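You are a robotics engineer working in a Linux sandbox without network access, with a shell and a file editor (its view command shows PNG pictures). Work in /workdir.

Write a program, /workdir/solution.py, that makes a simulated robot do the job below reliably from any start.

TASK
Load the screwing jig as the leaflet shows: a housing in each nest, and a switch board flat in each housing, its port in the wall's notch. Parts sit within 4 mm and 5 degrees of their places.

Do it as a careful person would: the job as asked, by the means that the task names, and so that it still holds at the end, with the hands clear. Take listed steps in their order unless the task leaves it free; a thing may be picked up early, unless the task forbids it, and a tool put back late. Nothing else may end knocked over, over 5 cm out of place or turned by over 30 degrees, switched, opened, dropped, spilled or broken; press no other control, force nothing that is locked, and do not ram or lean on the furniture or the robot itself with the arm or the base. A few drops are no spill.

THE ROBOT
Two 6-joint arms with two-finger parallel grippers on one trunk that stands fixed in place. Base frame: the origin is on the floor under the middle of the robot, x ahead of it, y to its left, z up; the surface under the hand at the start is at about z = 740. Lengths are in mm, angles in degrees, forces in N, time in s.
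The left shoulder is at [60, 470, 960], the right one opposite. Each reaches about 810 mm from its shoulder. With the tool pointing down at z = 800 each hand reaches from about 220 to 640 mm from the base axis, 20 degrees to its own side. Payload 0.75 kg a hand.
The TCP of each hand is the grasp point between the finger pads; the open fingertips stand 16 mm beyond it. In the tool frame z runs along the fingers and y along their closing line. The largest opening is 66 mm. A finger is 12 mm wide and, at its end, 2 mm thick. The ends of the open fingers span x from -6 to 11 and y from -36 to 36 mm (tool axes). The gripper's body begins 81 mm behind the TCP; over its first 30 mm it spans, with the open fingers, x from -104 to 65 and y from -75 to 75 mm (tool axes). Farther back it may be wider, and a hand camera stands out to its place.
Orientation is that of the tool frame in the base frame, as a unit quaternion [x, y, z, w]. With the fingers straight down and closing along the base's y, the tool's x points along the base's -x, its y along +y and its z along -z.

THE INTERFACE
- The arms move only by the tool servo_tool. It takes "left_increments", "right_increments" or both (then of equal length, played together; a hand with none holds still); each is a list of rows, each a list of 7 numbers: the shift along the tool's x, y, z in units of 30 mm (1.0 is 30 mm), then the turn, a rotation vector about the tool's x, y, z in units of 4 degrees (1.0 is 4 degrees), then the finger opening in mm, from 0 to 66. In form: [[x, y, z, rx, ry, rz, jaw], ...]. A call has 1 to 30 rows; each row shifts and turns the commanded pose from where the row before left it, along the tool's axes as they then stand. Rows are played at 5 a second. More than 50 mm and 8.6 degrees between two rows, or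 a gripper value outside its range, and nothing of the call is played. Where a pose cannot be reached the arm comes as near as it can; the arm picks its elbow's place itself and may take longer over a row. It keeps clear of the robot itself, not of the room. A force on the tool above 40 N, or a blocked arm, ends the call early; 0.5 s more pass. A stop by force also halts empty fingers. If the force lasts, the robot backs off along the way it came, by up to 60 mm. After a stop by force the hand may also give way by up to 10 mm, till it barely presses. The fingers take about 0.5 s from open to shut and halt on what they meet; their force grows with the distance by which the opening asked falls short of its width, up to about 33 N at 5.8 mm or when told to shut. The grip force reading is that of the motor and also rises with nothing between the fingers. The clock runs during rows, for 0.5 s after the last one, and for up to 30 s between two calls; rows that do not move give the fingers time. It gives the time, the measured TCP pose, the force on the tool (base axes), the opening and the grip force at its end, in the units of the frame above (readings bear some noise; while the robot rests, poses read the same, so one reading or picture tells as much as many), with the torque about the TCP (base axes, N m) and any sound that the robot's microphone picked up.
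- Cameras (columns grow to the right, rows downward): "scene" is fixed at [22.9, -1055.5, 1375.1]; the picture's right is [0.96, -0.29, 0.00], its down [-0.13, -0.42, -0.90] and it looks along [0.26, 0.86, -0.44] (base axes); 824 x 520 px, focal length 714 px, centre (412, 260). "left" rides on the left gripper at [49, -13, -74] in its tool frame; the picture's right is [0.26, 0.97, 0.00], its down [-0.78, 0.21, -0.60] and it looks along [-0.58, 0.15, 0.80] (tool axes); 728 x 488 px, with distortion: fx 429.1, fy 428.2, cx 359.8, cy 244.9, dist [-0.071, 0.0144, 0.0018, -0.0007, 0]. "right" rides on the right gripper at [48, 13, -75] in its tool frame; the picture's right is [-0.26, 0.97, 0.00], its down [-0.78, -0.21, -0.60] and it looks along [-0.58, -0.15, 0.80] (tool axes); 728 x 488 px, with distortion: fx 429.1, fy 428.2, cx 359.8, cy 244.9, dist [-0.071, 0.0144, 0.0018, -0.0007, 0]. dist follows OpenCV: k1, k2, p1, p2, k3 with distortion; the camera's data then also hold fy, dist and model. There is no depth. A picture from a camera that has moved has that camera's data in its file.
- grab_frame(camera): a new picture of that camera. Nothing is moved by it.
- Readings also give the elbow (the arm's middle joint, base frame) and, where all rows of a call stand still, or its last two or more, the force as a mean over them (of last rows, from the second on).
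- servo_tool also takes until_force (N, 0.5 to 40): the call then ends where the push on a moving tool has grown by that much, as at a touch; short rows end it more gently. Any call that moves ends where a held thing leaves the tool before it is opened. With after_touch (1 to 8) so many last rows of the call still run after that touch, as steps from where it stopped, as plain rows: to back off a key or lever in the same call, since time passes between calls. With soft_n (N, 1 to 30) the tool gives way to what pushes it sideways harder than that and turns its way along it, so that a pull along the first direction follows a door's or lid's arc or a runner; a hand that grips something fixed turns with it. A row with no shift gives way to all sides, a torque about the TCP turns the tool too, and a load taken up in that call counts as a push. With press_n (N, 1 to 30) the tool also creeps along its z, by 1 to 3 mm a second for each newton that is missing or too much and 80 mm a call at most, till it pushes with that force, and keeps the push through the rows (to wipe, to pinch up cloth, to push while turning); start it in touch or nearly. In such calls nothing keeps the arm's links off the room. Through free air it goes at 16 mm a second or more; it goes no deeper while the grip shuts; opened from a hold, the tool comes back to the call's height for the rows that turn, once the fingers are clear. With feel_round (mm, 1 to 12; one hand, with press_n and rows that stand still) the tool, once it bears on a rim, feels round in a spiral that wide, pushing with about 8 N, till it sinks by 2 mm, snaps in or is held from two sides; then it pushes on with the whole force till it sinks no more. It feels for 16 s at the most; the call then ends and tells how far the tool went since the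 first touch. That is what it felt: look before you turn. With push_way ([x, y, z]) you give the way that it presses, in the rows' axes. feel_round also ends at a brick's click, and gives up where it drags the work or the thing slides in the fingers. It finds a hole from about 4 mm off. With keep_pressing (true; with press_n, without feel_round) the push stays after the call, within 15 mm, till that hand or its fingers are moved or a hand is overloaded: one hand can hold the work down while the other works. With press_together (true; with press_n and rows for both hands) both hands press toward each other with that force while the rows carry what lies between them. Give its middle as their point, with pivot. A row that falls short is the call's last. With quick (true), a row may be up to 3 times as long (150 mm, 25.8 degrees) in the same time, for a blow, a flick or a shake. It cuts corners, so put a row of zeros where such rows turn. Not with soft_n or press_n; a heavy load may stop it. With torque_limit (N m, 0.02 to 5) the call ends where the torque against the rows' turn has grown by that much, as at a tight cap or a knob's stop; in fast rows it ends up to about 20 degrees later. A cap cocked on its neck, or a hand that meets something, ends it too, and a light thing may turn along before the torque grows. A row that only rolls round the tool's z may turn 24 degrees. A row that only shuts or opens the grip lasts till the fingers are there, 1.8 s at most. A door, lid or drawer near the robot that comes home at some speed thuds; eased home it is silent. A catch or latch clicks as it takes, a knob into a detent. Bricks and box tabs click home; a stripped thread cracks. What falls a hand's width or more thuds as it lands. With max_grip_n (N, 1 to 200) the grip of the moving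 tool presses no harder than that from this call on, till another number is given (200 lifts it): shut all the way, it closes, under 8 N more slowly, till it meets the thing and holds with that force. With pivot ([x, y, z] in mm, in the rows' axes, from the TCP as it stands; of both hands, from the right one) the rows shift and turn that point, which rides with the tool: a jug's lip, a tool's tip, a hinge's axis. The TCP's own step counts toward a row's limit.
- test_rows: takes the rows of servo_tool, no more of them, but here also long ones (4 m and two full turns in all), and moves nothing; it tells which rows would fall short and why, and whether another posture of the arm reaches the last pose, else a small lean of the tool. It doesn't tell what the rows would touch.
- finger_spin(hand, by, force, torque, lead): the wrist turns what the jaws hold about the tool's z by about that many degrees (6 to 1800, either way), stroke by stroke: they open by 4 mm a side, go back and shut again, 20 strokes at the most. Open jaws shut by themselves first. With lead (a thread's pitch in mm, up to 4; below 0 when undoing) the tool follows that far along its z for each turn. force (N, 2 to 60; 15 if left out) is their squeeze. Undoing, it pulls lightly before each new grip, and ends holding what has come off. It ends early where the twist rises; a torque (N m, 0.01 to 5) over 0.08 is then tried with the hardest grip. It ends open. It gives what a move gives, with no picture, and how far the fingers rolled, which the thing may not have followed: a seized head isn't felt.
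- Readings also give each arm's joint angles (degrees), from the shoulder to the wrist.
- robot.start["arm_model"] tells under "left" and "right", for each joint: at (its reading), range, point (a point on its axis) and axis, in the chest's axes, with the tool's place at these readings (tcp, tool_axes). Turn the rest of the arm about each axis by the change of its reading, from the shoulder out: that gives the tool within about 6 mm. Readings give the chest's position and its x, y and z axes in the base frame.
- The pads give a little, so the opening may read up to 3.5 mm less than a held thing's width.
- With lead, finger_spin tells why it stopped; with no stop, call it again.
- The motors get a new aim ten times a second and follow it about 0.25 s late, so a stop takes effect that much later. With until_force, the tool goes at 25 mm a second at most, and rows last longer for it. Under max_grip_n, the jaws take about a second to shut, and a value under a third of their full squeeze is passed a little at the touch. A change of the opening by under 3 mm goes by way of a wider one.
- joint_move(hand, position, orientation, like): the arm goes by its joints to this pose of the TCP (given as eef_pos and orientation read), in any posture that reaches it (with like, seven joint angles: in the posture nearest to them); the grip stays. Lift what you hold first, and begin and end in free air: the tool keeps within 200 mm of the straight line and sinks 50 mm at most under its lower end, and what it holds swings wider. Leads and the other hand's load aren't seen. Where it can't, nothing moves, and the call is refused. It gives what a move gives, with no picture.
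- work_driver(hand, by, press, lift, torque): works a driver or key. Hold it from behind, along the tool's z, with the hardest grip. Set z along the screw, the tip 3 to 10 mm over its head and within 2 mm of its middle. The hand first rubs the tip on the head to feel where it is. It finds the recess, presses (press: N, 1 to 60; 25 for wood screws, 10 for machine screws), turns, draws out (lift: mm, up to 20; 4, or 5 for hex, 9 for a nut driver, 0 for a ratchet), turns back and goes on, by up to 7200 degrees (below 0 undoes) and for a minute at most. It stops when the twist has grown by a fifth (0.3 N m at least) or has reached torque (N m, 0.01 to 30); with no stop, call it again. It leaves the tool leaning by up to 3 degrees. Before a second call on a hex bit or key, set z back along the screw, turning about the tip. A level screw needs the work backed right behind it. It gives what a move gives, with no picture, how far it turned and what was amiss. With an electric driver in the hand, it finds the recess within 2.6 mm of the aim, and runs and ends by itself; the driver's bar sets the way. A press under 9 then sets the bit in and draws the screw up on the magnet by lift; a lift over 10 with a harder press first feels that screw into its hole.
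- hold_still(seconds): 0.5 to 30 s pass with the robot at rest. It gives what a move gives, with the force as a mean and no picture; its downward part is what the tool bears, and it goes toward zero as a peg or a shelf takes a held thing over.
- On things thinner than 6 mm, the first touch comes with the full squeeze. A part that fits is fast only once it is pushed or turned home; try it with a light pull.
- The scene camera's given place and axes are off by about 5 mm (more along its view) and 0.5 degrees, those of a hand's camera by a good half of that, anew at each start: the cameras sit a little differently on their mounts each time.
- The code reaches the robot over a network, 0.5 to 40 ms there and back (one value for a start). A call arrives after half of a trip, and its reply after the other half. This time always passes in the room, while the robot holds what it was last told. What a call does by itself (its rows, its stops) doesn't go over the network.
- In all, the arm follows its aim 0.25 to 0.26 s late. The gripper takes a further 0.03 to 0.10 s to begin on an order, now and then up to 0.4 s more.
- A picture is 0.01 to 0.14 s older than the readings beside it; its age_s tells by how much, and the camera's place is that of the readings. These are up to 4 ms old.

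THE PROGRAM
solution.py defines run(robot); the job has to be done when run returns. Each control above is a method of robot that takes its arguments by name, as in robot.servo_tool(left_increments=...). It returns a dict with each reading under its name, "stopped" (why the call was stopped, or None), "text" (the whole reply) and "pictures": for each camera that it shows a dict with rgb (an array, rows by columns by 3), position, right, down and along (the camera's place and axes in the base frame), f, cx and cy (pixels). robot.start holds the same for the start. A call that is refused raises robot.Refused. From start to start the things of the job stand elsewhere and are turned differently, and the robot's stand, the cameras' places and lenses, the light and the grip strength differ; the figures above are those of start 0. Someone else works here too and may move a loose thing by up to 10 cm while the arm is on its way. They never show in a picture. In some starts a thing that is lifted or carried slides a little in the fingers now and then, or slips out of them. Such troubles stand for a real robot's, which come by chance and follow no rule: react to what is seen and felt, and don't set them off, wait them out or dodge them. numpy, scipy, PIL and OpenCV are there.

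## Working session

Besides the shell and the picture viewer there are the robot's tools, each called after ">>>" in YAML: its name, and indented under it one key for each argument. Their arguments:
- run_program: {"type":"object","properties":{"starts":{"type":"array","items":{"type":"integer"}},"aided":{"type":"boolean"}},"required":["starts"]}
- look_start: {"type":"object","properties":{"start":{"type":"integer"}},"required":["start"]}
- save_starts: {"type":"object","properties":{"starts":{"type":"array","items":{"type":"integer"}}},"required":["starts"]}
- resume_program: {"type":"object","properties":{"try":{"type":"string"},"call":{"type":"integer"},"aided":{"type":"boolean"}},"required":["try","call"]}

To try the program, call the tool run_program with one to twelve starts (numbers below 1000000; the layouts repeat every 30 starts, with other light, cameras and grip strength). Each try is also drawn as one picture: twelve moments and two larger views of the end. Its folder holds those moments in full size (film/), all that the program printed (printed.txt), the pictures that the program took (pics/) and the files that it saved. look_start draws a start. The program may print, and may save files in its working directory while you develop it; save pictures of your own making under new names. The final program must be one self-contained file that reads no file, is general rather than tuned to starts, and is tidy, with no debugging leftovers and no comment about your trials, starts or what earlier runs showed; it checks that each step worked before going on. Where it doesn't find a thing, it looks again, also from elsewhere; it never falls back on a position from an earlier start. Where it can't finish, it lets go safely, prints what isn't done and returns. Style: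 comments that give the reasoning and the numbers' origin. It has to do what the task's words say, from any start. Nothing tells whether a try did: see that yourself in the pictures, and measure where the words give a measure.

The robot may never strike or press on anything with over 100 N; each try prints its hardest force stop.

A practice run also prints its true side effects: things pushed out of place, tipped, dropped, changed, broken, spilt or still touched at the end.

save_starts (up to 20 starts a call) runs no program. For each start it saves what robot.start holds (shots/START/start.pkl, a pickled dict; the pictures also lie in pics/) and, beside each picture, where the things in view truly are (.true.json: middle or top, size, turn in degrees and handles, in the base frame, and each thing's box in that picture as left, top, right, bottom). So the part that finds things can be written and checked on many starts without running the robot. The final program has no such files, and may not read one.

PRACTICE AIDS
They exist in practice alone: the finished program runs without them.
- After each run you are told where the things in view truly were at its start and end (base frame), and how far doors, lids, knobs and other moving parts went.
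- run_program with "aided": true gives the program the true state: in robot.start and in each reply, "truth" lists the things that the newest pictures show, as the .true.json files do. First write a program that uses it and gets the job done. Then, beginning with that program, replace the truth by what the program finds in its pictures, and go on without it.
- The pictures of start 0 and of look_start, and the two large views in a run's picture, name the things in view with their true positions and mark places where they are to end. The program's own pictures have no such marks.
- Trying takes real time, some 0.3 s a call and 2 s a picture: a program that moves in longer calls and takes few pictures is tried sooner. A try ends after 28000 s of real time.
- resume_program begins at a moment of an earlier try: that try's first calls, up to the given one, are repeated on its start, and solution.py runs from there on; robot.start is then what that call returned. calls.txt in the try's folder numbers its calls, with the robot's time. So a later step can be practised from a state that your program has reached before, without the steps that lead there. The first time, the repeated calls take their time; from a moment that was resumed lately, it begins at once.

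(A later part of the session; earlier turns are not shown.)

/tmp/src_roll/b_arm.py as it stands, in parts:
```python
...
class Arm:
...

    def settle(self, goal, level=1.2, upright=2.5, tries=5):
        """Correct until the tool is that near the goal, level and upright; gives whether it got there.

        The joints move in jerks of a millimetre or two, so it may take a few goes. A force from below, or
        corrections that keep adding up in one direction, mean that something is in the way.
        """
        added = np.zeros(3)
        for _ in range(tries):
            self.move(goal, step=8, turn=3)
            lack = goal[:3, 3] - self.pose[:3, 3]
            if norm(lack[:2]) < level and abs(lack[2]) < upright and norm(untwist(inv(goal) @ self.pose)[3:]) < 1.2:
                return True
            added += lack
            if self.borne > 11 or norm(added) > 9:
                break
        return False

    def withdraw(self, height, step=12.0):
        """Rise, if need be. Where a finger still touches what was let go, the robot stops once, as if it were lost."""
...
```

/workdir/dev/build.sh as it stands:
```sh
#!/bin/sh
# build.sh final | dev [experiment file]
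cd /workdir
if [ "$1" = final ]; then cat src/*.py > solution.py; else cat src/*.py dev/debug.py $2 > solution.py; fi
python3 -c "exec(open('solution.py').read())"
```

```bash
cd /workdir; sed -n 58,166p runs/029_start26/log.txt | cut -c1-170 | grep -v "^ *\. c" ; echo ......; sed -n 212,290p runs/029_start12/log.txt | cut -c1-170 | grep -v "^ *\. c"
```

```text
 > load housing 0
  > shift housing 0
   > plan housing H[ 555.6 -117.7  741.6   75.5   -0.1   -1.5] 0
   < plan (right, 37, [450. -36. 740.  80.   0.   0.])
ROLLED 37
   > travel left [303.7 423.2 986.    0.   -0.    0. ] 66
   > sight_spot right H[ 555.6 -117.7  741.6   75.5   -0.1   -1.5] [-61.3   0.8  38.3   0.   -0.  -10. ] [450. -36. 740.  80.   0.   0.]
    > travel right [438.6 -96.2 888.3  80.   -0.  -10. ] 60 20 12
    > look right housing [450. -36.] 200
     # shot 3 c9 right askew [-0.2  0.7  0. ] sunk 7.7
        ~ J fit[ 416.4 -213.3  745.2   -4.4   -0.2    0.8] n185 0.93 sd[0.2  0.07 0.47 0.2  0.17 0.07]
     < see_jig True
       ~ H fit[ 559.5 -103.4  739.3   76.    -0.2   -0.3] n347 0.89 sd[0.16 0.26 0.28 0.22 0.24 0.17]
       ~ H fit[429.4  37.6 739.5  18.8   5.6  -3.8] n221 0.49 sd[0.39 0.51 0.43 0.43 0.47 0.6 ]
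       ~ H fit[430.9  39.7 739.3  16.4  -0.3   0.3] n214 0.88 sd[0.29 0.42 0.37 0.27 0.3  0.54]
    < look (shot3, (H[ 559.5 -103.4  739.3   76.    -0.2   -0.3]))
   !! sight_spot the spot for setting it down isn't free
  !! shift the spot for setting it down isn't free
Nest 1, housing: the spot for setting it down isn't free.
  > recover housing 0
  > shift housing 0
   > plan housing H[ 559.5 -103.4  739.3   76.    -0.2   -0.3] 0
   < plan (right, 1, None)
   > sight_place right housing 0 [-64.1   0.   42.4   0.  -10.    0. ]
    > travel right [ 390.8 -303.5  862.4   -4.4  -10.     0. ] 60 20 12
    # shot 4 c11 right askew [-1.  1. -0.] sunk 4.5
       ~ J fit[ 429.  -222.9  749.6   -4.5    0.4   -0.2] n313 0.89 sd[0.1  0.08 0.15 0.1  0.1  0.07]
    < see_jig True
    > travel right [ 404.7 -311.   812.4   -4.5  -10.     0. ] 60 4 6
    # shot 5 c13 right askew [-0.9  0.6 -0. ] sunk 4.6
       ~ J fit[ 430.7 -221.9  748.6   -4.3   -0.1   -0. ] n221 0.88 sd[0.09 0.09 0.26 0.1  0.11 0.07]
    < see_jig True
   < sight_place [ 469.6 -315.1  750.    -4.3    0.     0. ]
   > pick right housing H[ 559.5 -103.4  739.3   76.    -0.2   -0.3] 1
    > travel right [ 543.7 -165.7  881.5   76.1  -10.2   -0.4] 60 20 12
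    > look right housing [ 559.5 -103.4] 100
     # shot 6 c15 right askew [-0.8  0.8 -0. ] sunk 3.2
        ~ J fit[ 422.3 -209.7  744.7   -4.7    0.9    2. ] n125 0.74 sd[0.4  0.76 2.98 0.85 0.35 0.19]
     < see_jig False
    < look (shot6, ())
    > missed right housing H[ 559.5 -103.4  739.3   76.    -0.2   -0.3]
      > travel right [ 496.5 -124.1  936.    18.1   -0.     0. ] 66 20 12
      > look right housing [ 559.5 -103.4] 200
       # shot 7 c17 right askew [-0.8  0.8 -0. ] sunk 3.2
          ~ J fit[ 418.4 -213.1  753.1   -4.6   -0.5   -0.5] n211 0.89 sd[0.09 0.15 0.78 0.25 0.51 0.07]
       < see_jig False
         ~ H fit[ 584.4 -181.5  742.7   78.8    0.6   -0.8] n393 0.89 sd[0.14 0.27 0.35 0.28 0.17 0.11]
         ~ H fit[ 584.4 -181.5  742.6   78.8    0.6   -0.9] n393 0.89 sd[0.14 0.26 0.35 0.28 0.17 0.11]
      < look (shot7, (H[ 582.  -179.   740.    78.8    0.     0. ]))
     < seek None
    < missed it is no longer where it was seen
   !! pick it is no longer where it was seen
  !! shift it is no longer where it was seen
Nest 1, housing: it is no longer where it was seen.
  > recover housing 0
  > shift housing 0
   > plan housing H[ 582.  -179.   740.    78.8    0.     0. ] 0
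   < plan (right, 51, [ 290. -100.  740.  100.    0.    0.])
ROLLED 51
   > sight_spot right H[ 582.  -179.   740.    78.8    0.     0. ] [-72.5   0.   34.1  14.5 -37.7 -23. ] [ 290. -100.  740.  100.    0.    0.]
    > travel right [ 302.5 -171.4  884.1  114.5  -37.7  -23. ] 60 20 12
    > look right housing [ 290. -100.] 200
     # shot 8 c19 right askew [-0.1  1.5  0. ] sunk 4.1
     < see_jig False
       ~ H fit[418.7  25.5 727.7   7.    3.7   1.5] n463 0.70 sd[0.5  0.66 0.32 0.28 0.25 0.45]
    < look (shot8, (H[429.   22.5 740.    7.    0.   -0. ]))
   < sight_spot [ 290. -100.  740.  100.    0.    0.]
   > pick right housing H[ 582.  -179.   740.    78.8    0.     0. ] 51
    > travel right [ 567.8 -250.1  894.1   93.3  -37.7  -23. ] 60 20 12
    > look right housing [ 582. -179.] 100
     # shot 9 c21 right askew [-1.2 -2.4 -0. ] sunk -3.8
        ~ J fit[ 430.9 -212.7  755.1   -3.4    0.2   -0.2] n102 0.79 sd[0.77 1.42 1.2  0.28 0.31 0.37]
     < see_jig True
       ~ H fit[ 597.4 -180.8  740.8    4.6   -1.1    0.5] n180 0.46 sd[0.48 0.84 0.57 0.36 0.37 0.59]
       ~ H fit[ 597.2 -181.5  741.1    2.9   -1.     0.3] n184 0.47 sd[0.41 0.83 0.54 0.37 0.33 0.68]
       ~ H fit[ 597.4 -180.5  740.7   77.9   -1.    -0.7] n96 0.86 sd[0.82 0.26 0.5  0.33 0.33 1.75]
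    < look (shot9, ())
    > missed right housing H[ 582.  -179.   740.    78.8    0.     0. ]
      > travel right [ 517.8 -195.7  936.    14.6   -0.     0. ] 66 20 12
      > look right housing [ 582. -179.] 200
       # shot 10 c23 right askew [-1.  -2.6 -0. ] sunk 1.0
          ~ J fit[ 435.9 -214.7  749.    -4.7   -3.8   -1. ] n252 0.87 sd[0.06 0.15 0.66 0.14 0.47 0.04]
       < see_jig True
         ~ H fit[ 589.8 -179.7  739.1   78.7   -0.1   -0.1] n448 0.91 sd[0.11 0.21 0.28 0.27 0.2  0.11]
         ~ H fit[ 589.8 -179.7  739.2   78.7   -0.1   -0.1] n448 0.91 sd[0.11 0.21 0.28 0.27 0.2  0.11]
         ~ H fit[ 589.8 -179.7  739.1   78.7   -0.1   -0.1] n448 0.91 sd[0.11 0.21 0.28 0.27 0.2  0.11]
         ~ H fit[ 589.8 -179.7  739.1   78.7   -0.1   -0.1] n448 0.91 sd[0.11 0.21 0.28 0.27 0.2  0.11]
      < look (shot10, (H[ 589.8 -179.7  739.1   78.7   -0.1   -0.1]))
     < seek None
    < missed it is no longer where it was seen
   !! pick it is no longer where it was seen
  !! shift it is no longer where it was seen
Nest 1, housing: it is no longer where it was seen.
  > recover housing 0
  > shift housing 0
   > plan housing H[ 589.8 -179.7  739.1   78.7   -0.1   -0.1] 0
   < plan (right, 40, [ 270. -100.  740.  100.    0.    0.])
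ROLLED 40
   > sight_spot right H[ 589.8 -179.7  739.1   78.7   -0.1   -0.1] [-67.   -0.8  38.6  -3.6 -19.7  10.6] [ 270. -100.  740.  100.    0.    0.]
    > travel right [ 282.4 -165.8  888.6   96.4  -19.7   10.6] 60 20 12
......
   > plan housing H[443.9 101.1 740.1  11.   -0.    0.3] 1
   < plan (left, 67, [370.  28. 740.  20.   0.   0.])
ROLLED 67
   > travel right [ 303.7 -423.   986.     0.    -0.     0. ] 60
   > sight_spot left H[443.9 101.1 740.1  11.   -0.    0.3] [-57.5   0.   34.1 165.5 -37.7  23. ] [370.  28. 740.  20.   0.   0.]
    > travel left [ 315.9    8.4  884.1 -174.5  -37.7   23. ] 60 20 12
    > look left housing [370.  28.] 200
     # shot 19 c55 left askew [ 0.8 -2.9  0. ] sunk 5.6
        ~ J fit[ 377.4 -225.3  756.3    3.3   -7.8   -3. ] n175 0.52 sd[2.09 4.74 2.49 0.51 0.32 0.45]
        ~ J fit[ 383.9 -198.4  769.     2.5   -9.3   -2. ] n154 0.48 sd[1.66 3.66 2.09 0.49 0.4  0.46]
        ~ J fit[ 387.  -221.   756.     2.2    0.1   -2.1] n130 0.85 sd[0.72 2.46 1.32 0.4  0.24 0.28]
     < see_jig True
    < look (shot19, ())
   < sight_spot [370.  28. 740.  20.   0.   0.]
   > pick left housing H[443.9 101.1 740.1  11.   -0.    0.3] 67
    > travel left [387.4  89.9 854.2 176.8 -37.7  22.6] 60 20 12
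    > look left housing [443.9 101.1] 100
     # shot 20 c57 left askew [ 3.  -3.  -0.1] sunk 3.1
        ~ J fit[ 392.9 -210.5  756.4    1.7   -0.9    0.2] n162 0.78 sd[0.46 0.67 0.44 0.19 0.22 0.28]
     < see_jig True
       ~ H fit[ 306.4  211.5  733.5 -179.6   -0.5   -0.5] n31 0.94 sd[5.58 1.72 2.93 0.8  2.2  3.41]
       ~ H fit[415.4  97.7 721.6  12.3  -5.5  -0.4] n113 0.56 sd[1.28 1.14 2.79 0.75 1.34 0.58]
       ~ H fit[415.4  97.7 721.6  12.3  -5.5  -0.4] n113 0.56 sd[1.28 1.14 2.79 0.75 1.34 0.58]
       ~ H fit[414.3  97.8 723.4  12.7  -6.7  -0.8] n114 0.58 sd[1.17 0.98 2.25 0.72 1.08 0.49]
       ~ H fit[413.9  97.2 722.4  12.5  -6.4  -0.8] n115 0.57 sd[1.16 1.   2.34 0.71 1.14 0.51]
       ~ H fit[454.7 110.9 736.9  10.3   0.3   0.4] n92 0.74 sd[0.56 0.71 1.23 0.69 0.59 0.42]
    < look (shot20, ())
    > missed left housing H[443.9 101.1 740.1  11.   -0.    0.3]
      > travel left [382.4 125.9 936.  -21.9   0.   -0. ] 66 20 12
      > look left housing [443.9 101.1] 200
       # shot 21 c62 left askew [ 2.7 -2.1 -0.1] sunk 10.8
          ~ J fit[ 386.2 -208.4  746.4    2.3   -0.6   -0.7] n46 0.74 sd[3.41 4.8  6.18 2.21 2.12 1.53]
          ~ J fit[ 384.5 -207.4  747.5    1.7    0.1   -0.5] n44 0.77 sd[3.47 4.8  6.16 2.21 2.12 1.54]
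          ~ J fit[ 385.  -205.2  749.2    2.4   -0.7    0.1] n43 0.77 sd[3.45 4.88 6.15 2.2  2.1  1.56]
          ~ J fit[ 398.8 -207.2  747.4    1.8    0.    -0.6] n27 1.00 sd[7.5  4.98 6.33 2.3  2.28 1.67]
          ~ J fit[ 383.4 -204.3  750.3    1.8    0.     0.2] n43 0.77 sd[3.5  4.87 6.12 2.19 2.1  1.57]
          ~ J fit[ 398.7 -203.8  750.4    1.9    0.     0.1] n27 1.00 sd[7.5  5.06 6.29 2.29 2.27 1.71]
          ~ J fit[ 382.9 -206.3  748.8    1.2    0.9   -0.3] n43 0.77 sd[3.53 4.79 6.13 2.19 2.12 1.55]
          ~ J fit[ 390.  -197.3  750.6    2.    -0.1    0.1] n37 0.81 sd[3.51 4.78 6.17 2.28 2.14 1.54]
          ~ J fit[ 406.3 -207.   747.4    1.8    0.    -0.6] n28 1.00 sd[7.5  4.98 6.33 2.3  2.28 1.67]
          ~ J fit[ 378.7 -204.6  750.3    1.6    0.3    0.1] n49 0.61 sd[3.2  4.83 6.09 2.28 2.09 1.56]
          ~ J fit[ 378.8 -201.7  745.7    2.2   -0.2   -0.2] n54 0.89 sd[2.91 1.95 4.13 1.89 1.96 1.42]
          ~ J fit[ 398.5 -196.8  750.8    1.9    0.     0.2] n27 1.00 sd[7.5  4.97 6.34 2.3  2.28 1.66]
          ~ J fit[ 406.2 -203.6  750.4    1.9    0.     0.1] n28 0.96 sd[7.5  5.06 6.29 2.29 2.27 1.71]
          ~ J fit[ 377.6 -201.6  746.     1.6    0.5   -0.2] n54 0.89 sd[2.92 1.93 4.12 1.86 1.96 1.42]
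          ~ J fit[ 406.  -196.6  750.8    1.9    0.     0.2] n31 0.87 sd[7.5  4.97 6.34 2.3  2.28 1.66]
          ~ J fit[ 370.6 -207.7  747.8    1.7    0.3   -0.5] n50 0.72 sd[3.37 4.14 5.96 2.1  2.1  1.53]
          ~ J fit[ 413.8 -206.7  747.4    1.8    0.    -0.6] n30 0.90 sd[7.5  4.98 6.33 2.3  2.28 1.67]
          ~ J fit[ 369.5 -205.   750.4    1.8    0.1    0. ] n50 0.68 sd[3.36 3.7  5.55 2.09 2.07 1.54]
          ~ J fit[ 413.7 -203.4  750.4    1.9    0.     0.1] n30 0.90 sd[7.5  5.06 6.29 2.29 2.27 1.71]
          ~ J fit[ 376.6 -201.5  746.8    1.1    1.2   -0.5] n54 0.91 sd[2.7  1.81 4.34 1.66 1.87 1.35]
          ~ J fit[ 413.5 -196.4  750.8    1.9    0.     0.2] n36 0.75 sd[7.5  4.97 6.34 2.3  2.28 1.66]
       < see_jig False
         ~ H fit[441.7 119.5 739.   11.4  -3.9   2.8] n393 0.45 sd[0.4  0.39 0.43 0.59 0.54 0.17]
         ~ H fit[443.1 117.8 734.2  10.5   0.4   1. ] n403 0.93 sd[0.29 0.26 0.3  0.36 0.33 0.11]
         ~ H fit[ 311.8   92.   728.7 -168.9    3.8   -0.2] n194 0.46 sd[0.84 1.44 2.06 2.23 1.29 0.32]
         ~ H fit[ 312.9   91.7  727.1 -168.6    5.1   -0. ] n194 0.47 sd[0.77 1.48 2.02 2.3  1.22 0.31]
         ~ H fit[443.  117.7 734.1  10.5   0.4   0.9] n403 0.93 sd[0.29 0.26 0.3  0.36 0.33 0.11]
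         ~ H fit[443.  117.7 734.1  10.5   0.4   0.9] n403 0.93 sd[0.29 0.26 0.3  0.36 0.33 0.11]
         ~ H fit[ 305.5  214.2  737.4 -179.1   -0.9   -0.1] n155 0.99 sd[0.62 0.93 1.89 0.94 0.73 0.28]
      < look (shot21, (H[444.9 114.6 740.   10.5   0.    0. ], H[ 307.3  210.9  740.4 -179.1   -0.4    0.8]))
     < seek None
    < missed it is no longer where it was seen
   !! pick it is no longer where it was seen
  !! shift it is no longer where it was seen
Nest 2, housing: it is no longer where it was seen.
  > recover housing 1
  > shift housing 1
   > plan housing H[444.9 114.6 740.   10.5   0.    0. ] 1
   < plan (left, 51, [410.  12. 740.  20.   0.   0.])
ROLLED 51
   > sight_spot left H[444.9 114.6 740.   10.5   0.    0. ] [-72.5   0.   34.1  14.5 -37.7 -23. ] [410.  12. 740.  20.   0.   0.]
```

```bash
cd /workdir; dev/build.sh final; python3 - <<'E'
import ast,re,collections
s=open('solution.py').read(); t=ast.parse(s)
defs=set()
for n in ast.walk(t):
    if isinstance(n,(ast.FunctionDef,ast.ClassDef)): defs.add(n.name)
    if isinstance(n,ast.Name) and isinstance(n.ctx,ast.Store): defs.add(n.id)
    if isinstance(n,ast.Attribute) and isinstance(n.ctx,ast.Store): defs.add(n.attr)
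    if isinstance(n,ast.arg): defs.add(n.arg)
    if isinstance(n,ast.alias): defs.add((n.asname or n.name).split('.')[0])
loads=collections.Counter([n.id for n in ast.walk(t) if isinstance(n,ast.Name) and isinstance(n.ctx,ast.Load)]+[n.attr for n in ast.walk(t) if isinstance(n,ast.Attribute) and isinstance(n.ctx,ast.Load)])
print('unused:',sorted(d for d in defs if not loads[d]))
for f in ast.walk(t):
    if isinstance(f,ast.FunctionDef):
        used={n.id for n in ast.walk(f) if isinstance(n,ast.Name) and isinstance(n.ctx,ast.Load)}
        un=[a.arg for a in f.args.args if a.arg not in used and a.arg!='self']+[n.id for n in ast.walk(f) if isinstance(n,ast.Name) and isinstance(n.ctx,ast.Store) and n.id not in used and n.id!='_']
        if un: print(f.name,un)
print(max(map(len,s.splitlines())),len(s.splitlines()), re.findall(r'\bopen\(|truth|pickle|imwrite|sleep',s))
E
grep -n "options" solution.py
```

```text
unused: ['_', '__init__', 'run']
120 1364 []
597:    def play(self, aims, **options):
603:            reply = self.robot.servo_tool(**{self.side + "_increments": rows}, **options)
610:    def move(self, *goals, step=25.0, turn=6.0, **options):
630:        self.play(commands, **options)
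664:    def grip(self, opening, **options):
666:        self.play([self.aim] * 2, **options)
1047:        options = []
1055:            options.append((gone[-1] + 5 * way[:, 2, 3].max(), way))
1056:        way = min(options, key=lambda option: option[0])[1]
1114:        options = []
1120:                options.append((cost.min(), (arm, grip, spots[spot])))
1121:        return min(options, key=lambda option: option[0], default=(None, None))[1]
```

```bash
cd /workdir; grep -n "settle(" src/*.py; python3 - <<'E'
p='src/b_arm.py'; s=open(p).read()
s=s.replace(", **options)",")")
def rep(a,b):
    global s
    assert s.count(a)==1,a
    s=s.replace(a,b)
rep('''    def settle(self, goal, level=1.2, upright=2.5, tries=5):
        """Correct until the tool is that near the goal, level and upright; gives whether it got there.
''','''    def settle(self, goal, level=1.2, upright=2.5):
        """Correct until the tool is that near the goal, level and upright; the next picture tells if it is.
''')
rep("for _ in range(tries):","for _ in range(5):")
rep('''< 1.2:
                return True
''','''< 1.2:
                return
''')
rep('''                break
        return False
''','''                return
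''')
open(p,'w').write(s)
E
diff dev/src_024/b_arm.py src/b_arm.py; dev/build.sh final; cp solution.py dev/final_030.py; rm -rf dev/src_030; cp -r src dev/src_030
```

```text
src/b_arm.py:202:    def settle(self, goal, level=1.2, upright=2.5, tries=5):
src/c_job.py:503:                arm.settle(raised(part.pose @ grip, 0.6 * low), level=room / 2.5)  # in line while still above it
src/c_job.py:504:            arm.settle(raised(part.pose @ grip, hover), level=room / (1.5 if hover else 2.5),
src/c_job.py:548:            arm.settle(self.tool_for(arm, housing, held, raised(goal, 16)))
src/c_job.py:580:                arm.settle(tool(7.5), level=0.9, upright=1.5)  # the port still clears the wall, which is 4 mm high
167c167
<     def play(self, aims, **options):
---
>     def play(self, aims):
173c173
<             reply = self.robot.servo_tool(**{self.side + "_increments": rows}, **options)
---
>             reply = self.robot.servo_tool(**{self.side + "_increments": rows})
180c180
<     def move(self, *goals, step=25.0, turn=6.0, **options):
---
>     def move(self, *goals, step=25.0, turn=6.0):
200c200
<         self.play(commands, **options)
---
>         self.play(commands)
202,203c202,203
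<     def settle(self, goal, level=1.2, upright=2.5, tries=5):
<         """Correct until the tool is that near the goal, level and upright; gives whether it got there.
---
>     def settle(self, goal, level=1.2, upright=2.5):
>         """Correct until the tool is that near the goal, level and upright; the next picture tells if it is.
209c209
<         for _ in range(tries):
---
>         for _ in range(5):
213c213
<                 return True
---
>                 return
216,217c216
<                 break
<         return False
---
>                 return
234c233
<     def grip(self, opening, **options):
---
>     def grip(self, opening):
236c235
<         self.play([self.aim] * 2, **options)
---
>         self.play([self.aim] * 2)
```

>>> run_program:
  starts: [84,85,86,87,88,89,90,91,92,93,94,95]

```text
start 84: the program ran to its end; ended at 380 s after 196 calls; force stops 0; side effects: none; picture: runs/030_start84/film.png
truly, at the start (base frame, mm): open fan housing middle [412.0, -141.0, 765.0], turned -65.0 degrees; switch board middle [253.0, -379.0, 755.0], turned -90.0 degrees; open fan housing middle [297.0, 52.0, 765.0], turned 85.0 degrees; switch board middle [315.0, -379.0, 755.0], turned -90.0 degrees; open fan housing middle [381.0, 231.0, 765.0], turned 74.0 degrees; switch board middle [377.0, -379.0, 755.0], turned -90.0 degrees; right spare rotor middle [456.0, -120.0, 780.0], turned to -0.0 degrees (shut 0.0, open 360.0); left spare rotor middle [334.0, 245.0, 780.0], turned to -0.0 degrees (shut 0.0, open 360.0); middle spare rotor middle [248.0, 56.0, 780.0], turned to -0.0 degrees (shut 0.0, open 360.0); leaflet middle [669.0, -164.0, 873.0], turned -78.0 degrees
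truly, at the end (base frame, mm): open fan housing middle [324.0, -262.0, 775.0], turned -90.0 degrees; switch board middle [320.0, -81.0, 782.0], turned -90.0 degrees; open fan housing middle [323.0, -170.0, 775.0], turned -90.0 degrees; switch board middle [317.0, -264.0, 782.0], turned -90.0 degrees; open fan housing middle [326.0, -78.0, 775.0], turned -90.0 degrees; switch board middle [317.0, -173.0, 782.0], turned -90.0 degrees; right spare rotor middle [372.0, -261.0, 790.0], turned to 0.3 degrees (shut 0.0, open 360.0); handle cover middle [325.0, -645.0, 749.0], turned -87.0 degrees; middle spare rotor middle [371.0, -170.0, 790.0], turned to 0.4 degrees (shut 0.0, open 360.0); round guard middle [468.0, -630.0, 754.0], turned -90.0 degrees; left spare rotor middle [374.0, -78.0, 790.0], turned to -0.2 degrees (shut 0.0, open 360.0); front shell middle [401.0, -740.0, 759.0], turned -90.0 degrees
truly, parts that move: right spare rotor turns from 0 (shut) to 360 (open) degrees: -0 at the start, -0 to 0.3 on the way, 0.3 at the end; left spare rotor turns from 0 (shut) to 360 (open) degrees: -0 at the start, -0.2 to 0.4 on the way, -0.2 at the end; middle spare rotor turns from 0 (shut) to 360 (open) degrees: -0 at the start, -0 to 0.8 on the way, 0.4 at the end
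The jig is loaded.

start 85: the program ran to its end; ended at 414 s after 224 calls; force stops 0; side effects: none; picture: runs/030_start85/film.png
truly, at the start (base frame, mm): open fan housing middle [402.0, -66.0, 765.0], turned -29.0 degrees; open fan housing middle [403.0, 88.0, 765.0], turned -89.0 degrees; switch board middle [315.0, -429.0, 755.0], turned -90.0 degrees; open fan housing middle [308.0, 194.0, 765.0], turned -89.0 degrees; switch board middle [377.0, -429.0, 755.0], turned -90.0 degrees; left spare rotor middle [356.0, 195.0, 780.0], turned to -0.0 degrees (shut 0.0, open 360.0); right spare rotor middle [425.0, -24.0, 780.0], turned to 0.0 degrees (shut 0.0, open 360.0); middle spare rotor middle [452.0, 88.0, 780.0], turned to -0.0 degrees (shut 0.0, open 360.0); leaflet middle [618.0, -77.0, 873.0], turned -92.0 degrees
truly, at the end (base frame, mm): open fan housing middle [326.0, -312.0, 775.0], turned -90.0 degrees; switch board middle [317.0, -131.0, 782.0], turned -91.0 degrees; open fan housing middle [326.0, -220.0, 775.0], turned -90.0 degrees; switch board middle [319.0, -315.0, 782.0], turned -90.0 degrees; open fan housing middle [323.0, -128.0, 775.0], turned -90.0 degrees; switch board middle [319.0, -223.0, 782.0], turned -89.0 degrees; right spare rotor middle [374.0, -312.0, 790.0], turned to -0.1 degrees (shut 0.0, open 360.0); middle spare rotor middle [374.0, -220.0, 790.0], turned to 0.7 degrees (shut 0.0, open 360.0); left spare rotor middle [372.0, -128.0, 790.0], turned to 0.2 degrees (shut 0.0, open 360.0); handle cover middle [325.0, -695.0, 749.0], turned -87.0 degrees; round guard middle [468.0, -680.0, 754.0], turned -90.0 degrees
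truly, parts that move: left spare rotor turns from 0 (shut) to 360 (open) degrees: -0 at the start, -0.3 to 0.2 on the way, 0.2 at the end; right spare rotor turns from 0 (shut) to 360 (open) degrees: 0 at the start, -0.1 to 0.3 on the way, -0.1 at the end; middle spare rotor turns from 0 (shut) to 360 (open) degrees: -0 at the start, -0 to 0.7 on the way, 0.7 at the end
The jig is loaded.

start 86: the program ran to its end; ended at 361 s after 204 calls; force stops 0; side effects: none; picture: runs/030_start86/film.png
truly, at the start (base frame, mm): open fan housing middle [557.0, -142.0, 765.0], turned -10.0 degrees; switch board middle [353.0, -429.0, 755.0], turned -90.0 degrees; open fan housing middle [374.0, 33.0, 765.0], turned -78.0 degrees; switch board middle [415.0, -429.0, 755.0], turned -90.0 degrees; open fan housing middle [357.0, 172.0, 765.0], turned -104.0 degrees; switch board middle [477.0, -429.0, 755.0], turned -90.0 degrees; left spare rotor middle [404.0, 160.0, 780.0], turned to -0.0 degrees (shut 0.0, open 360.0); middle spare rotor middle [421.0, 43.0, 780.0], turned to -0.0 degrees (shut 0.0, open 360.0); right spare rotor middle [565.0, -95.0, 780.0], turned to 0.0 degrees (shut 0.0, open 360.0); leaflet middle [768.0, -177.0, 873.0], turned -92.0 degrees
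truly, at the end (base frame, mm): open fan housing middle [423.0, -312.0, 775.0], turned -90.0 degrees; switch board middle [419.0, -223.0, 782.0], turned -89.0 degrees; open fan housing middle [426.0, -220.0, 775.0], turned -90.0 degrees; switch board middle [416.0, -314.0, 782.0], turned -90.0 degrees; open fan housing middle [425.0, -129.0, 775.0], turned -90.0 degrees; switch board middle [418.0, -131.0, 782.0], turned -91.0 degrees; right spare rotor middle [472.0, -312.0, 790.0], turned to 0.8 degrees (shut 0.0, open 360.0); middle spare rotor middle [475.0, -220.0, 790.0], turned to 0.6 degrees (shut 0.0, open 360.0); handle cover middle [425.0, -695.0, 749.0], turned -87.0 degrees; left spare rotor middle [473.0, -129.0, 790.0], turned to -0.3 degrees (shut 0.0, open 360.0); round guard middle [568.0, -680.0, 754.0], turned -90.0 degrees
truly, parts that move: left spare rotor turns from 0 (shut) to 360 (open) degrees: -0 at the start, -0.4 to -0 on the way, -0.3 at the end; middle spare rotor turns from 0 (shut) to 360 (open) degrees: -0 at the start, -0.2 to 0.6 on the way, 0.6 at the end; right spare rotor turns from 0 (shut) to 360 (open) degrees: 0 at the start, 0 to 0.8 on the way, 0.8 at the end
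The jig is loaded.

start 87: the program ran to its end; ended at 430 s after 234 calls; force stops 0; side effects: none; picture: runs/030_start87/film.png
truly, at the start (base frame, mm): open fan housing middle [393.0, -24.0, 765.0], turned -76.0 degrees; switch board middle [353.0, -429.0, 755.0], turned -90.0 degrees; open fan housing middle [409.0, 97.0, 765.0], turned -90.0 degrees; switch board middle [415.0, -429.0, 755.0], turned -90.0 degrees; open fan housing middle [363.0, 216.0, 765.0], turned -88.0 degrees; switch board middle [477.0, -429.0, 755.0], turned -90.0 degrees; left spare rotor middle [411.0, 218.0, 780.0], turned to -0.0 degrees (shut 0.0, open 360.0); right spare rotor middle [440.0, -12.0, 780.0], turned to 0.0 degrees (shut 0.0, open 360.0); middle spare rotor middle [457.0, 97.0, 780.0], turned to -0.0 degrees (shut 0.0, open 360.0)
truly, at the end (base frame, mm): open fan housing middle [424.0, -313.0, 775.0], turned -90.0 degrees; switch board middle [419.0, -131.0, 782.0], turned -89.0 degrees; open fan housing middle [425.0, -220.0, 775.0], turned -91.0 degrees; switch board middle [418.0, -316.0, 782.0], turned -90.0 degrees; open fan housing middle [426.0, -128.0, 775.0], turned -90.0 degrees; switch board middle [419.0, -223.0, 782.0], turned -91.0 degrees; right spare rotor middle [473.0, -313.0, 790.0], turned to -1.0 degrees (shut 0.0, open 360.0); middle spare rotor middle [474.0, -221.0, 790.0], turned to -0.5 degrees (shut 0.0, open 360.0); handle cover middle [425.0, -695.0, 749.0], turned -87.0 degrees; left spare rotor middle [474.0, -128.0, 790.0], turned to -0.4 degrees (shut 0.0, open 360.0); round guard middle [568.0, -680.0, 754.0], turned -90.0 degrees
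truly, parts that move: left spare rotor turns from 0 (shut) to 360 (open) degrees: -0 at the start, -0.4 to -0 on the way, -0.4 at the end; right spare rotor turns from 0 (shut) to 360 (open) degrees: 0 at the start, -1 to 0 on the way, -1 at the end; middle spare rotor turns from 0 (shut) to 360 (open) degrees: -0 at the start, -0.5 to 0.5 on the way, -0.5 at the end
Nest 2, housing: it is no longer where it was seen.
The jig is loaded.

start 88: the program ran to its end; ended at 476 s after 258 calls; force stops 0; side effects: none; picture: runs/030_start88/film.png
truly, at the start (base frame, mm): open fan housing middle [427.0, 59.0, 765.0], turned 66.0 degrees; switch board middle [353.0, -329.0, 755.0], turned -90.0 degrees; open fan housing middle [371.0, 197.0, 765.0], turned -88.0 degrees; switch board middle [415.0, -329.0, 755.0], turned -90.0 degrees; open fan housing middle [398.0, 309.0, 765.0], turned -81.0 degrees; switch board middle [477.0, -329.0, 755.0], turned -90.0 degrees; right spare rotor middle [383.0, 78.0, 780.0], turned to 0.0 degrees (shut 0.0, open 360.0); middle spare rotor middle [420.0, 199.0, 780.0], turned to -0.0 degrees (shut 0.0, open 360.0); left spare rotor middle [446.0, 317.0, 780.0], turned to -0.0 degrees (shut 0.0, open 360.0); leaflet middle [650.0, -15.0, 873.0], turned -90.0 degrees
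truly, at the end (base frame, mm): open fan housing middle [423.0, -212.0, 775.0], turned -90.0 degrees; switch board middle [420.0, -31.0, 782.0], turned -90.0 degrees; open fan housing middle [426.0, -120.0, 775.0], turned -90.0 degrees; switch board middle [417.0, -214.0, 782.0], turned -91.0 degrees; open fan housing middle [426.0, -28.0, 775.0], turned -90.0 degrees; switch board middle [420.0, -122.0, 782.0], turned -89.0 degrees; handle cover middle [425.0, -595.0, 749.0], turned -87.0 degrees; right spare rotor middle [472.0, -212.0, 790.0], turned to 1.2 degrees (shut 0.0, open 360.0); round guard middle [568.0, -580.0, 754.0], turned -90.0 degrees; middle spare rotor middle [474.0, -120.0, 790.0], turned to 0.6 degrees (shut 0.0, open 360.0); front shell middle [501.0, -690.0, 759.0], turned -90.0 degrees
truly, parts that move: right spare rotor turns from 0 (shut) to 360 (open) degrees: 0 at the start, 0 to 1.2 on the way, 1.2 at the end; middle spare rotor turns from 0 (shut) to 360 (open) degrees: -0 at the start, -0 to 0.6 on the way, 0.6 at the end; left spare rotor turns from 0 (shut) to 360 (open) degrees: -0 at the start, -2.2 to -0 on the way, -2.2 at the end
Nest 3, housing: the right arm was stopped (stopped in row 12 (right hand): the held thing left the tool; the commanded pose is now the measured one).
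The jig is loaded.

start 89: the program ran to its end; ended at 425 s after 236 calls; force stops 0; side effects: none; picture: runs/030_start89/film.png
truly, at the start (base frame, mm): open fan housing middle [489.0, -40.0, 765.0], turned -90.0 degrees; switch board middle [403.0, -429.0, 755.0], turned -90.0 degrees; open fan housing middle [421.0, 78.0, 765.0], turned -93.0 degrees; switch board middle [465.0, -429.0, 755.0], turned -90.0 degrees; open fan housing middle [501.0, 194.0, 765.0], turned -99.0 degrees; switch board middle [527.0, -429.0, 755.0], turned -90.0 degrees; right spare rotor middle [537.0, -41.0, 780.0], turned to -0.0 degrees (shut 0.0, open 360.0); middle spare rotor middle [470.0, 76.0, 780.0], turned to -0.0 degrees (shut 0.0, open 360.0); leaflet middle [728.0, -116.0, 873.0], turned -87.0 degrees; left spare rotor middle [549.0, 186.0, 780.0], turned to -0.0 degrees (shut 0.0, open 360.0)
truly, at the end (base frame, mm): open fan housing middle [473.0, -313.0, 775.0], turned -90.0 degrees; switch board middle [469.0, -223.0, 782.0], turned -90.0 degrees; open fan housing middle [475.0, -220.0, 775.0], turned -90.0 degrees; switch board middle [467.0, -315.0, 782.0], turned -90.0 degrees; open fan housing middle [473.0, -128.0, 775.0], turned -90.0 degrees; switch board middle [467.0, -131.0, 782.0], turned -90.0 degrees; right spare rotor middle [522.0, -312.0, 790.0], turned to 0.7 degrees (shut 0.0, open 360.0); middle spare rotor middle [524.0, -220.0, 790.0], turned to -0.7 degrees (shut 0.0, open 360.0); handle cover middle [475.0, -695.0, 749.0], turned -87.0 degrees; left spare rotor middle [521.0, -128.0, 790.0], turned to -2.1 degrees (shut 0.0, open 360.0)
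truly, parts that move: right spare rotor turns from 0 (shut) to 360 (open) degrees: -0 at the start, -0 to 0.7 on the way, 0.7 at the end; middle spare rotor turns from 0 (shut) to 360 (open) degrees: -0 at the start, -0.8 to -0 on the way, -0.7 at the end; left spare rotor turns from 0 (shut) to 360 (open) degrees: -0 at the start, -2.6 to -0 on the way, -2.1 at the end
The jig is loaded.

start 90: the program ran to its end; ended at 534 s after 254 calls; force stops 0; side effects: none; picture: runs/030_start90/film.png
truly, at the start (base frame, mm): open fan housing middle [342.0, 78.0, 765.0], turned 99.0 degrees; switch board middle [303.0, -329.0, 755.0], turned -90.0 degrees; open fan housing middle [353.0, 202.0, 765.0], turned -96.0 degrees; switch board middle [365.0, -329.0, 755.0], turned -90.0 degrees; open fan housing middle [569.0, 238.0, 765.0], turned 55.0 degrees; switch board middle [427.0, -329.0, 755.0], turned -90.0 degrees; middle spare rotor middle [402.0, 197.0, 780.0], turned to -0.0 degrees (shut 0.0, open 360.0); left spare rotor middle [529.0, 266.0, 780.0], turned to -0.0 degrees (shut 0.0, open 360.0); leaflet middle [645.0, -78.0, 873.0], turned -88.0 degrees
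truly, at the end (base frame, mm): open fan housing middle [376.0, -212.0, 775.0], turned -90.0 degrees; switch board middle [370.0, -31.0, 782.0], turned -90.0 degrees; open fan housing middle [375.0, -121.0, 775.0], turned -91.0 degrees; switch board middle [370.0, -215.0, 782.0], turned -90.0 degrees; open fan housing middle [376.0, -28.0, 775.0], turned -90.0 degrees; switch board middle [369.0, -123.0, 782.0], turned -92.0 degrees; handle cover middle [375.0, -595.0, 749.0], turned -87.0 degrees; right spare rotor middle [425.0, -212.0, 790.0], turned to 0.4 degrees (shut 0.0, open 360.0); round guard middle [518.0, -580.0, 754.0], turned -90.0 degrees; middle spare rotor middle [423.0, -121.0, 790.0], turned to -0.5 degrees (shut 0.0, open 360.0); front shell middle [451.0, -690.0, 759.0], turned -90.0 degrees
truly, parts that move: middle spare rotor turns from 0 (shut) to 360 (open) degrees: -0 at the start, -0.5 to -0 on the way, -0.5 at the end; left spare rotor turns from 0 (shut) to 360 (open) degrees: -0 at the start, -0.6 to 0.8 on the way, -0.6 at the end; right spare rotor turns from 0 (shut) to 360 (open) degrees: 0 at the start, -0.4 to 0.4 on the way, 0.4 at the end
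Nest 1, housing: it is no longer where it was seen.
The jig is loaded.

start 91: the program ran to its end; ended at 432 s after 228 calls; force stops 0; side effects: none; picture: runs/030_start91/film.png
truly, at the start (base frame, mm): open fan housing middle [419.0, 25.0, 765.0], turned 12.0 degrees; switch board middle [303.0, -329.0, 755.0], turned -90.0 degrees; open fan housing middle [316.0, 186.0, 765.0], turned -96.0 degrees; switch board middle [365.0, -329.0, 755.0], turned -90.0 degrees; open fan housing middle [378.0, 301.0, 765.0], turned 95.0 degrees; switch board middle [427.0, -329.0, 755.0], turned -90.0 degrees; right spare rotor middle [410.0, 72.0, 780.0], turned to 0.0 degrees (shut 0.0, open 360.0); left spare rotor middle [330.0, 296.0, 780.0], turned to -0.0 degrees (shut 0.0, open 360.0); middle spare rotor middle [364.0, 181.0, 780.0], turned to -0.0 degrees (shut 0.0, open 360.0); leaflet middle [640.0, 3.0, 873.0], turned -86.0 degrees
truly, at the end (base frame, mm): open fan housing middle [374.0, -212.0, 775.0], turned -89.0 degrees; switch board middle [366.0, -31.0, 782.0], turned -90.0 degrees; open fan housing middle [376.0, -120.0, 775.0], turned -90.0 degrees; switch board middle [367.0, -215.0, 782.0], turned -90.0 degrees; open fan housing middle [373.0, -28.0, 775.0], turned -90.0 degrees; switch board middle [369.0, -123.0, 782.0], turned -89.0 degrees; handle cover middle [375.0, -595.0, 749.0], turned -87.0 degrees; right spare rotor middle [422.0, -211.0, 790.0], turned to -0.1 degrees (shut 0.0, open 360.0); round guard middle [518.0, -580.0, 754.0], turned -90.0 degrees; middle spare rotor middle [424.0, -120.0, 790.0], turned to 0.3 degrees (shut 0.0, open 360.0); front shell middle [451.0, -690.0, 759.0], turned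 -90.0 degrees
truly, parts that move: right spare rotor turns from 0 (shut) to 360 (open) degrees: 0 at the start, -0.1 to 0.5 on the way, -0.1 at the end; left spare rotor turns from 0 (shut) to 360 (open) degrees: -0 at the start, -0.8 to -0 on the way, -0.8 at the end; middle spare rotor turns from 0 (shut) to 360 (open) degrees: -0 at the start, -0 to 0.5 on the way, 0.3 at the end
The jig is loaded.

start 92: the program ran to its end; ended at 380 s after 216 calls; force stops 0; side effects: none; picture: runs/030_start92/film.png
truly, at the start (base frame, mm): open fan housing middle [329.0, -27.0, 765.0], turned -83.0 degrees; switch board middle [303.0, -429.0, 755.0], turned -90.0 degrees; open fan housing middle [314.0, 113.0, 765.0], turned -89.0 degrees; switch board middle [365.0, -429.0, 755.0], turned -90.0 degrees; open fan housing middle [425.0, 229.0, 765.0], turned -82.0 degrees; switch board middle [427.0, -429.0, 755.0], turned -90.0 degrees; right spare rotor middle [377.0, -21.0, 780.0], turned to 0.0 degrees (shut 0.0, open 360.0); middle spare rotor middle [362.0, 113.0, 780.0], turned to -0.0 degrees (shut 0.0, open 360.0); left spare rotor middle [473.0, 236.0, 780.0], turned to -0.0 degrees (shut 0.0, open 360.0); leaflet middle [623.0, -196.0, 873.0], turned -91.0 degrees
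truly, at the end (base frame, mm): open fan housing middle [374.0, -312.0, 775.0], turned -90.0 degrees; switch board middle [366.0, -131.0, 782.0], turned -90.0 degrees; open fan housing middle [374.0, -220.0, 775.0], turned -90.0 degrees; switch board middle [368.0, -315.0, 782.0], turned -90.0 degrees; open fan housing middle [373.0, -128.0, 775.0], turned -90.0 degrees; switch board middle [368.0, -223.0, 782.0], turned -90.0 degrees; right spare rotor middle [422.0, -312.0, 790.0], turned to 0.4 degrees (shut 0.0, open 360.0); middle spare rotor middle [422.0, -220.0, 790.0], turned to 0.0 degrees (shut 0.0, open 360.0); handle cover middle [375.0, -695.0, 749.0], turned -87.0 degrees; left spare rotor middle [422.0, -128.0, 790.0], turned to -0.3 degrees (shut 0.0, open 360.0); round guard middle [518.0, -680.0, 754.0], turned -90.0 degrees; leaflet middle [623.0, -196.0, 873.0], turned -91.0 degrees
truly, parts that move: right spare rotor turns from 0 (shut) to 360 (open) degrees: 0 at the start, 0 to 0.5 on the way, 0.4 at the end; middle spare rotor turns from 0 (shut) to 360 (open) degrees: -0 at the start, -0.3 to 0.1 on the way, 0 at the end; left spare rotor turns from 0 (shut) to 360 (open) degrees: -0 at the start, -0.3 to 0.2 on the way, -0.3 at the end
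The jig is loaded.

start 93: the program ran to its end; ended at 471 s after 245 calls; force stops 0; side effects: none; picture: runs/030_start93/film.png
truly, at the start (base frame, mm): open fan housing middle [463.0, 31.0, 765.0], turned 36.0 degrees; switch board middle [353.0, -329.0, 755.0], turned -90.0 degrees; open fan housing middle [426.0, 185.0, 765.0], turned -90.0 degrees; switch board middle [415.0, -329.0, 755.0], turned -90.0 degrees; open fan housing middle [510.0, 314.0, 765.0], turned -86.0 degrees; switch board middle [477.0, -329.0, 755.0], turned -90.0 degrees; right spare rotor middle [434.0, 71.0, 780.0], turned to 0.0 degrees (shut 0.0, open 360.0); left spare rotor middle [559.0, 318.0, 780.0], turned to -0.0 degrees (shut 0.0, open 360.0); middle spare rotor middle [475.0, 186.0, 780.0], turned to -0.0 degrees (shut 0.0, open 360.0); leaflet middle [730.0, 37.0, 873.0], turned -93.0 degrees
truly, at the end (base frame, mm): open fan housing middle [423.0, -212.0, 775.0], turned -90.0 degrees; switch board middle [419.0, -123.0, 782.0], turned -90.0 degrees; open fan housing middle [426.0, -120.0, 775.0], turned -90.0 degrees; switch board middle [416.0, -214.0, 782.0], turned -90.0 degrees; open fan housing middle [425.0, -29.0, 775.0], turned -90.0 degrees; switch board middle [419.0, -32.0, 782.0], turned -90.0 degrees; handle cover middle [425.0, -595.0, 749.0], turned -87.0 degrees; right spare rotor middle [472.0, -212.0, 790.0], turned to 1.1 degrees (shut 0.0, open 360.0); round guard middle [568.0, -580.0, 754.0], turned -90.0 degrees; middle spare rotor middle [475.0, -120.0, 790.0], turned to -0.8 degrees (shut 0.0, open 360.0); front shell middle [501.0, -690.0, 759.0], turned -90.0 degrees
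truly, parts that move: right spare rotor turns from 0 (shut) to 360 (open) degrees: 0 at the start, -0.3 to 1.1 on the way, 1.1 at the end; left spare rotor turns from 0 (shut) to 360 (open) degrees: -0 at the start, -0.3 to 0.1 on the way, -0.1 at the end; middle spare rotor turns from 0 (shut) to 360 (open) degrees: -0 at the start, -0.8 to 0.8 on the way, -0.8 at the end
Nest 1, housing: it lies so that another grip is needed.
The jig is loaded.

start 94: the program ran to its end; ended at 416 s after 216 calls; force stops 0; side effects: none; picture: runs/030_start94/film.png
truly, at the start (base frame, mm): open fan housing middle [351.0, 25.0, 765.0], turned -13.0 degrees; switch board middle [253.0, -329.0, 755.0], turned -90.0 degrees; open fan housing middle [300.0, 188.0, 765.0], turned -83.0 degrees; switch board middle [315.0, -329.0, 755.0], turned -90.0 degrees; open fan housing middle [402.0, 297.0, 765.0], turned -95.0 degrees; switch board middle [377.0, -329.0, 755.0], turned -90.0 degrees; right spare rotor middle [362.0, 72.0, 780.0], turned to -0.0 degrees (shut 0.0, open 360.0); left spare rotor middle [451.0, 293.0, 780.0], turned to -0.0 degrees (shut 0.0, open 360.0); leaflet middle [555.0, -3.0, 873.0], turned -97.0 degrees; middle spare rotor middle [348.0, 194.0, 780.0], turned to -0.0 degrees (shut 0.0, open 360.0)
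truly, at the end (base frame, mm): open fan housing middle [325.0, -212.0, 775.0], turned -90.0 degrees; switch board middle [319.0, -31.0, 782.0], turned -90.0 degrees; open fan housing middle [323.0, -120.0, 775.0], turned -90.0 degrees; switch board middle [319.0, -214.0, 782.0], turned -90.0 degrees; open fan housing middle [325.0, -28.0, 775.0], turned -90.0 degrees; switch board middle [318.0, -123.0, 782.0], turned -90.0 degrees; handle cover middle [325.0, -595.0, 749.0], turned -87.0 degrees; right spare rotor middle [374.0, -212.0, 790.0], turned to 0.0 degrees (shut 0.0, open 360.0); round guard middle [468.0, -580.0, 754.0], turned -90.0 degrees; middle spare rotor middle [372.0, -120.0, 790.0], turned to -0.3 degrees (shut 0.0, open 360.0); front shell middle [401.0, -690.0, 759.0], turned -90.0 degrees; left spare rotor middle [373.0, -28.0, 790.0], turned to 0.5 degrees (shut 0.0, open 360.0)
truly, parts that move: right spare rotor turns from 0 (shut) to 360 (open) degrees: -0 at the start, -0 to 0.2 on the way, 0 at the end; left spare rotor turns from 0 (shut) to 360 (open) degrees: -0 at the start, -0 to 0.6 on the way, 0.5 at the end; middle spare rotor turns from 0 (shut) to 360 (open) degrees: -0 at the start, -0.3 to 0.5 on the way, -0.3 at the end
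The jig is loaded.

start 95: the program ran to its end; ended at 363 s after 191 calls; force stops 0; side effects: none; picture: runs/030_start95/film.png
truly, at the start (base frame, mm): open fan housing middle [423.0, -111.0, 765.0], turned -81.0 degrees; switch board middle [253.0, -429.0, 755.0], turned -90.0 degrees; open fan housing middle [412.0, 13.0, 765.0], turned -82.0 degrees; switch board middle [315.0, -429.0, 755.0], turned -90.0 degrees; open fan housing middle [424.0, 140.0, 765.0], turned -97.0 degrees; switch board middle [377.0, -429.0, 755.0], turned -90.0 degrees; right spare rotor middle [470.0, -103.0, 780.0], turned to 0.0 degrees (shut 0.0, open 360.0); middle spare rotor middle [460.0, 20.0, 780.0], turned to -0.0 degrees (shut 0.0, open 360.0); left spare rotor middle [473.0, 134.0, 780.0], turned to -0.0 degrees (shut 0.0, open 360.0); leaflet middle [634.0, -290.0, 873.0], turned -90.0 degrees
truly, at the end (base frame, mm): open fan housing middle [324.0, -312.0, 775.0], turned -90.0 degrees; switch board middle [319.0, -132.0, 782.0], turned -90.0 degrees; open fan housing middle [325.0, -220.0, 775.0], turned -90.0 degrees; switch board middle [318.0, -315.0, 782.0], turned -90.0 degrees; open fan housing middle [325.0, -129.0, 775.0], turned -90.0 degrees; switch board middle [319.0, -223.0, 782.0], turned -90.0 degrees; right spare rotor middle [373.0, -312.0, 790.0], turned to -0.7 degrees (shut 0.0, open 360.0); middle spare rotor middle [374.0, -220.0, 790.0], turned to -1.2 degrees (shut 0.0, open 360.0); left spare rotor middle [373.0, -129.0, 790.0], turned to 0.8 degrees (shut 0.0, open 360.0); handle cover middle [325.0, -695.0, 749.0], turned -87.0 degrees; leaflet middle [634.0, -290.0, 873.0], turned -90.0 degrees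; round guard middle [468.0, -680.0, 754.0], turned -90.0 degrees
truly, parts that move: right spare rotor turns from 0 (shut) to 360 (open) degrees: 0 at the start, -0.7 to 0 on the way, -0.7 at the end; middle spare rotor turns from 0 (shut) to 360 (open) degrees: -0 at the start, -1.2 to -0 on the way, -1.2 at the end; left spare rotor turns from 0 (shut) to 360 (open) degrees: -0 at the start, -0 to 0.8 on the way, 0.8 at the end
The jig is loaded.
```

View /workdir/runs/030_start88/film.png

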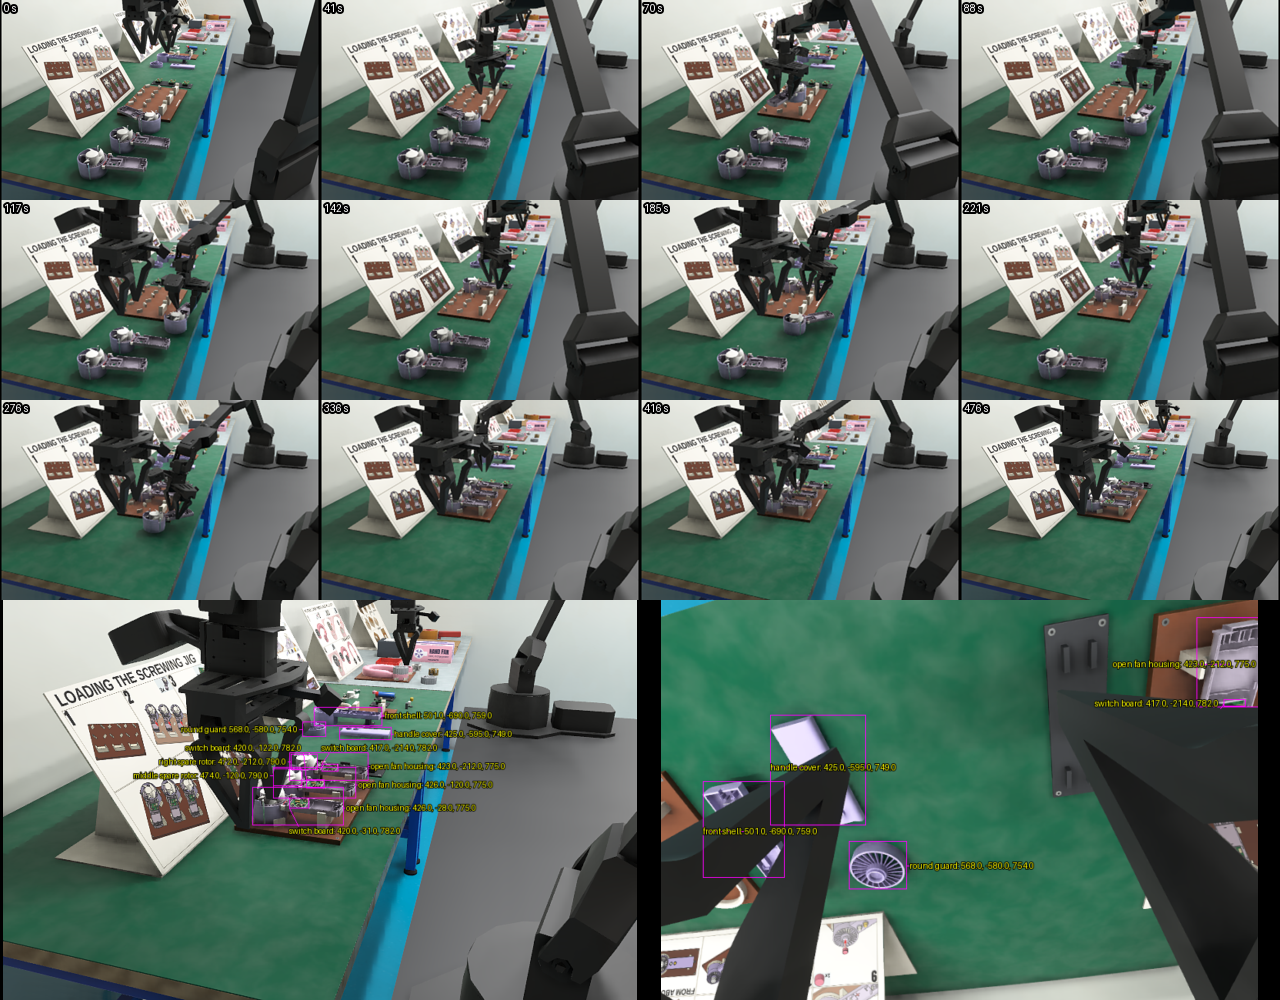

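```bash
cd /workdir; ls runs/030_start88 runs/030_start88/pics | head -20; ls runs/030_start88/pics | tail -4; python3 - <<'E'
import glob,cv2,numpy as np
O=[]
for s in range(84,96):
    f=sorted(glob.glob(f'/workdir/runs/030_start{s}/pics/*right*.png')+glob.glob(f'/workdir/runs/030_start{s}/pics/*right*.jpg'))
    im=cv2.imread(f[-1])[::-1,::-1]; im=cv2.resize(np.ascontiguousarray(im),None,fx=.66,fy=.66,interpolation=cv2.INTER_AREA); cv2.putText(im,str(s),(5,22),0,.8,(255,255,255),2); O.append(im)
cv2.imwrite('/tmp/m1.png',np.vstack([np.hstack(O[i:i+3]) for i in range(0,12,3)]))
E
cmp solution.py dev/final_030.py && echo same
```

```text
runs/030_start88:
calls.txt
film
film.png
pics
printed.txt
solution.py

runs/030_start88/pics:
000_left.json
000_left.png
000_right.json
000_right.png
000_scene.json
000_scene.png
002_right.json
002_right.png
006_left.json
006_left.png
009_left.json
290_right.json
290_right.png
292_right.json
292_right.png
same
```

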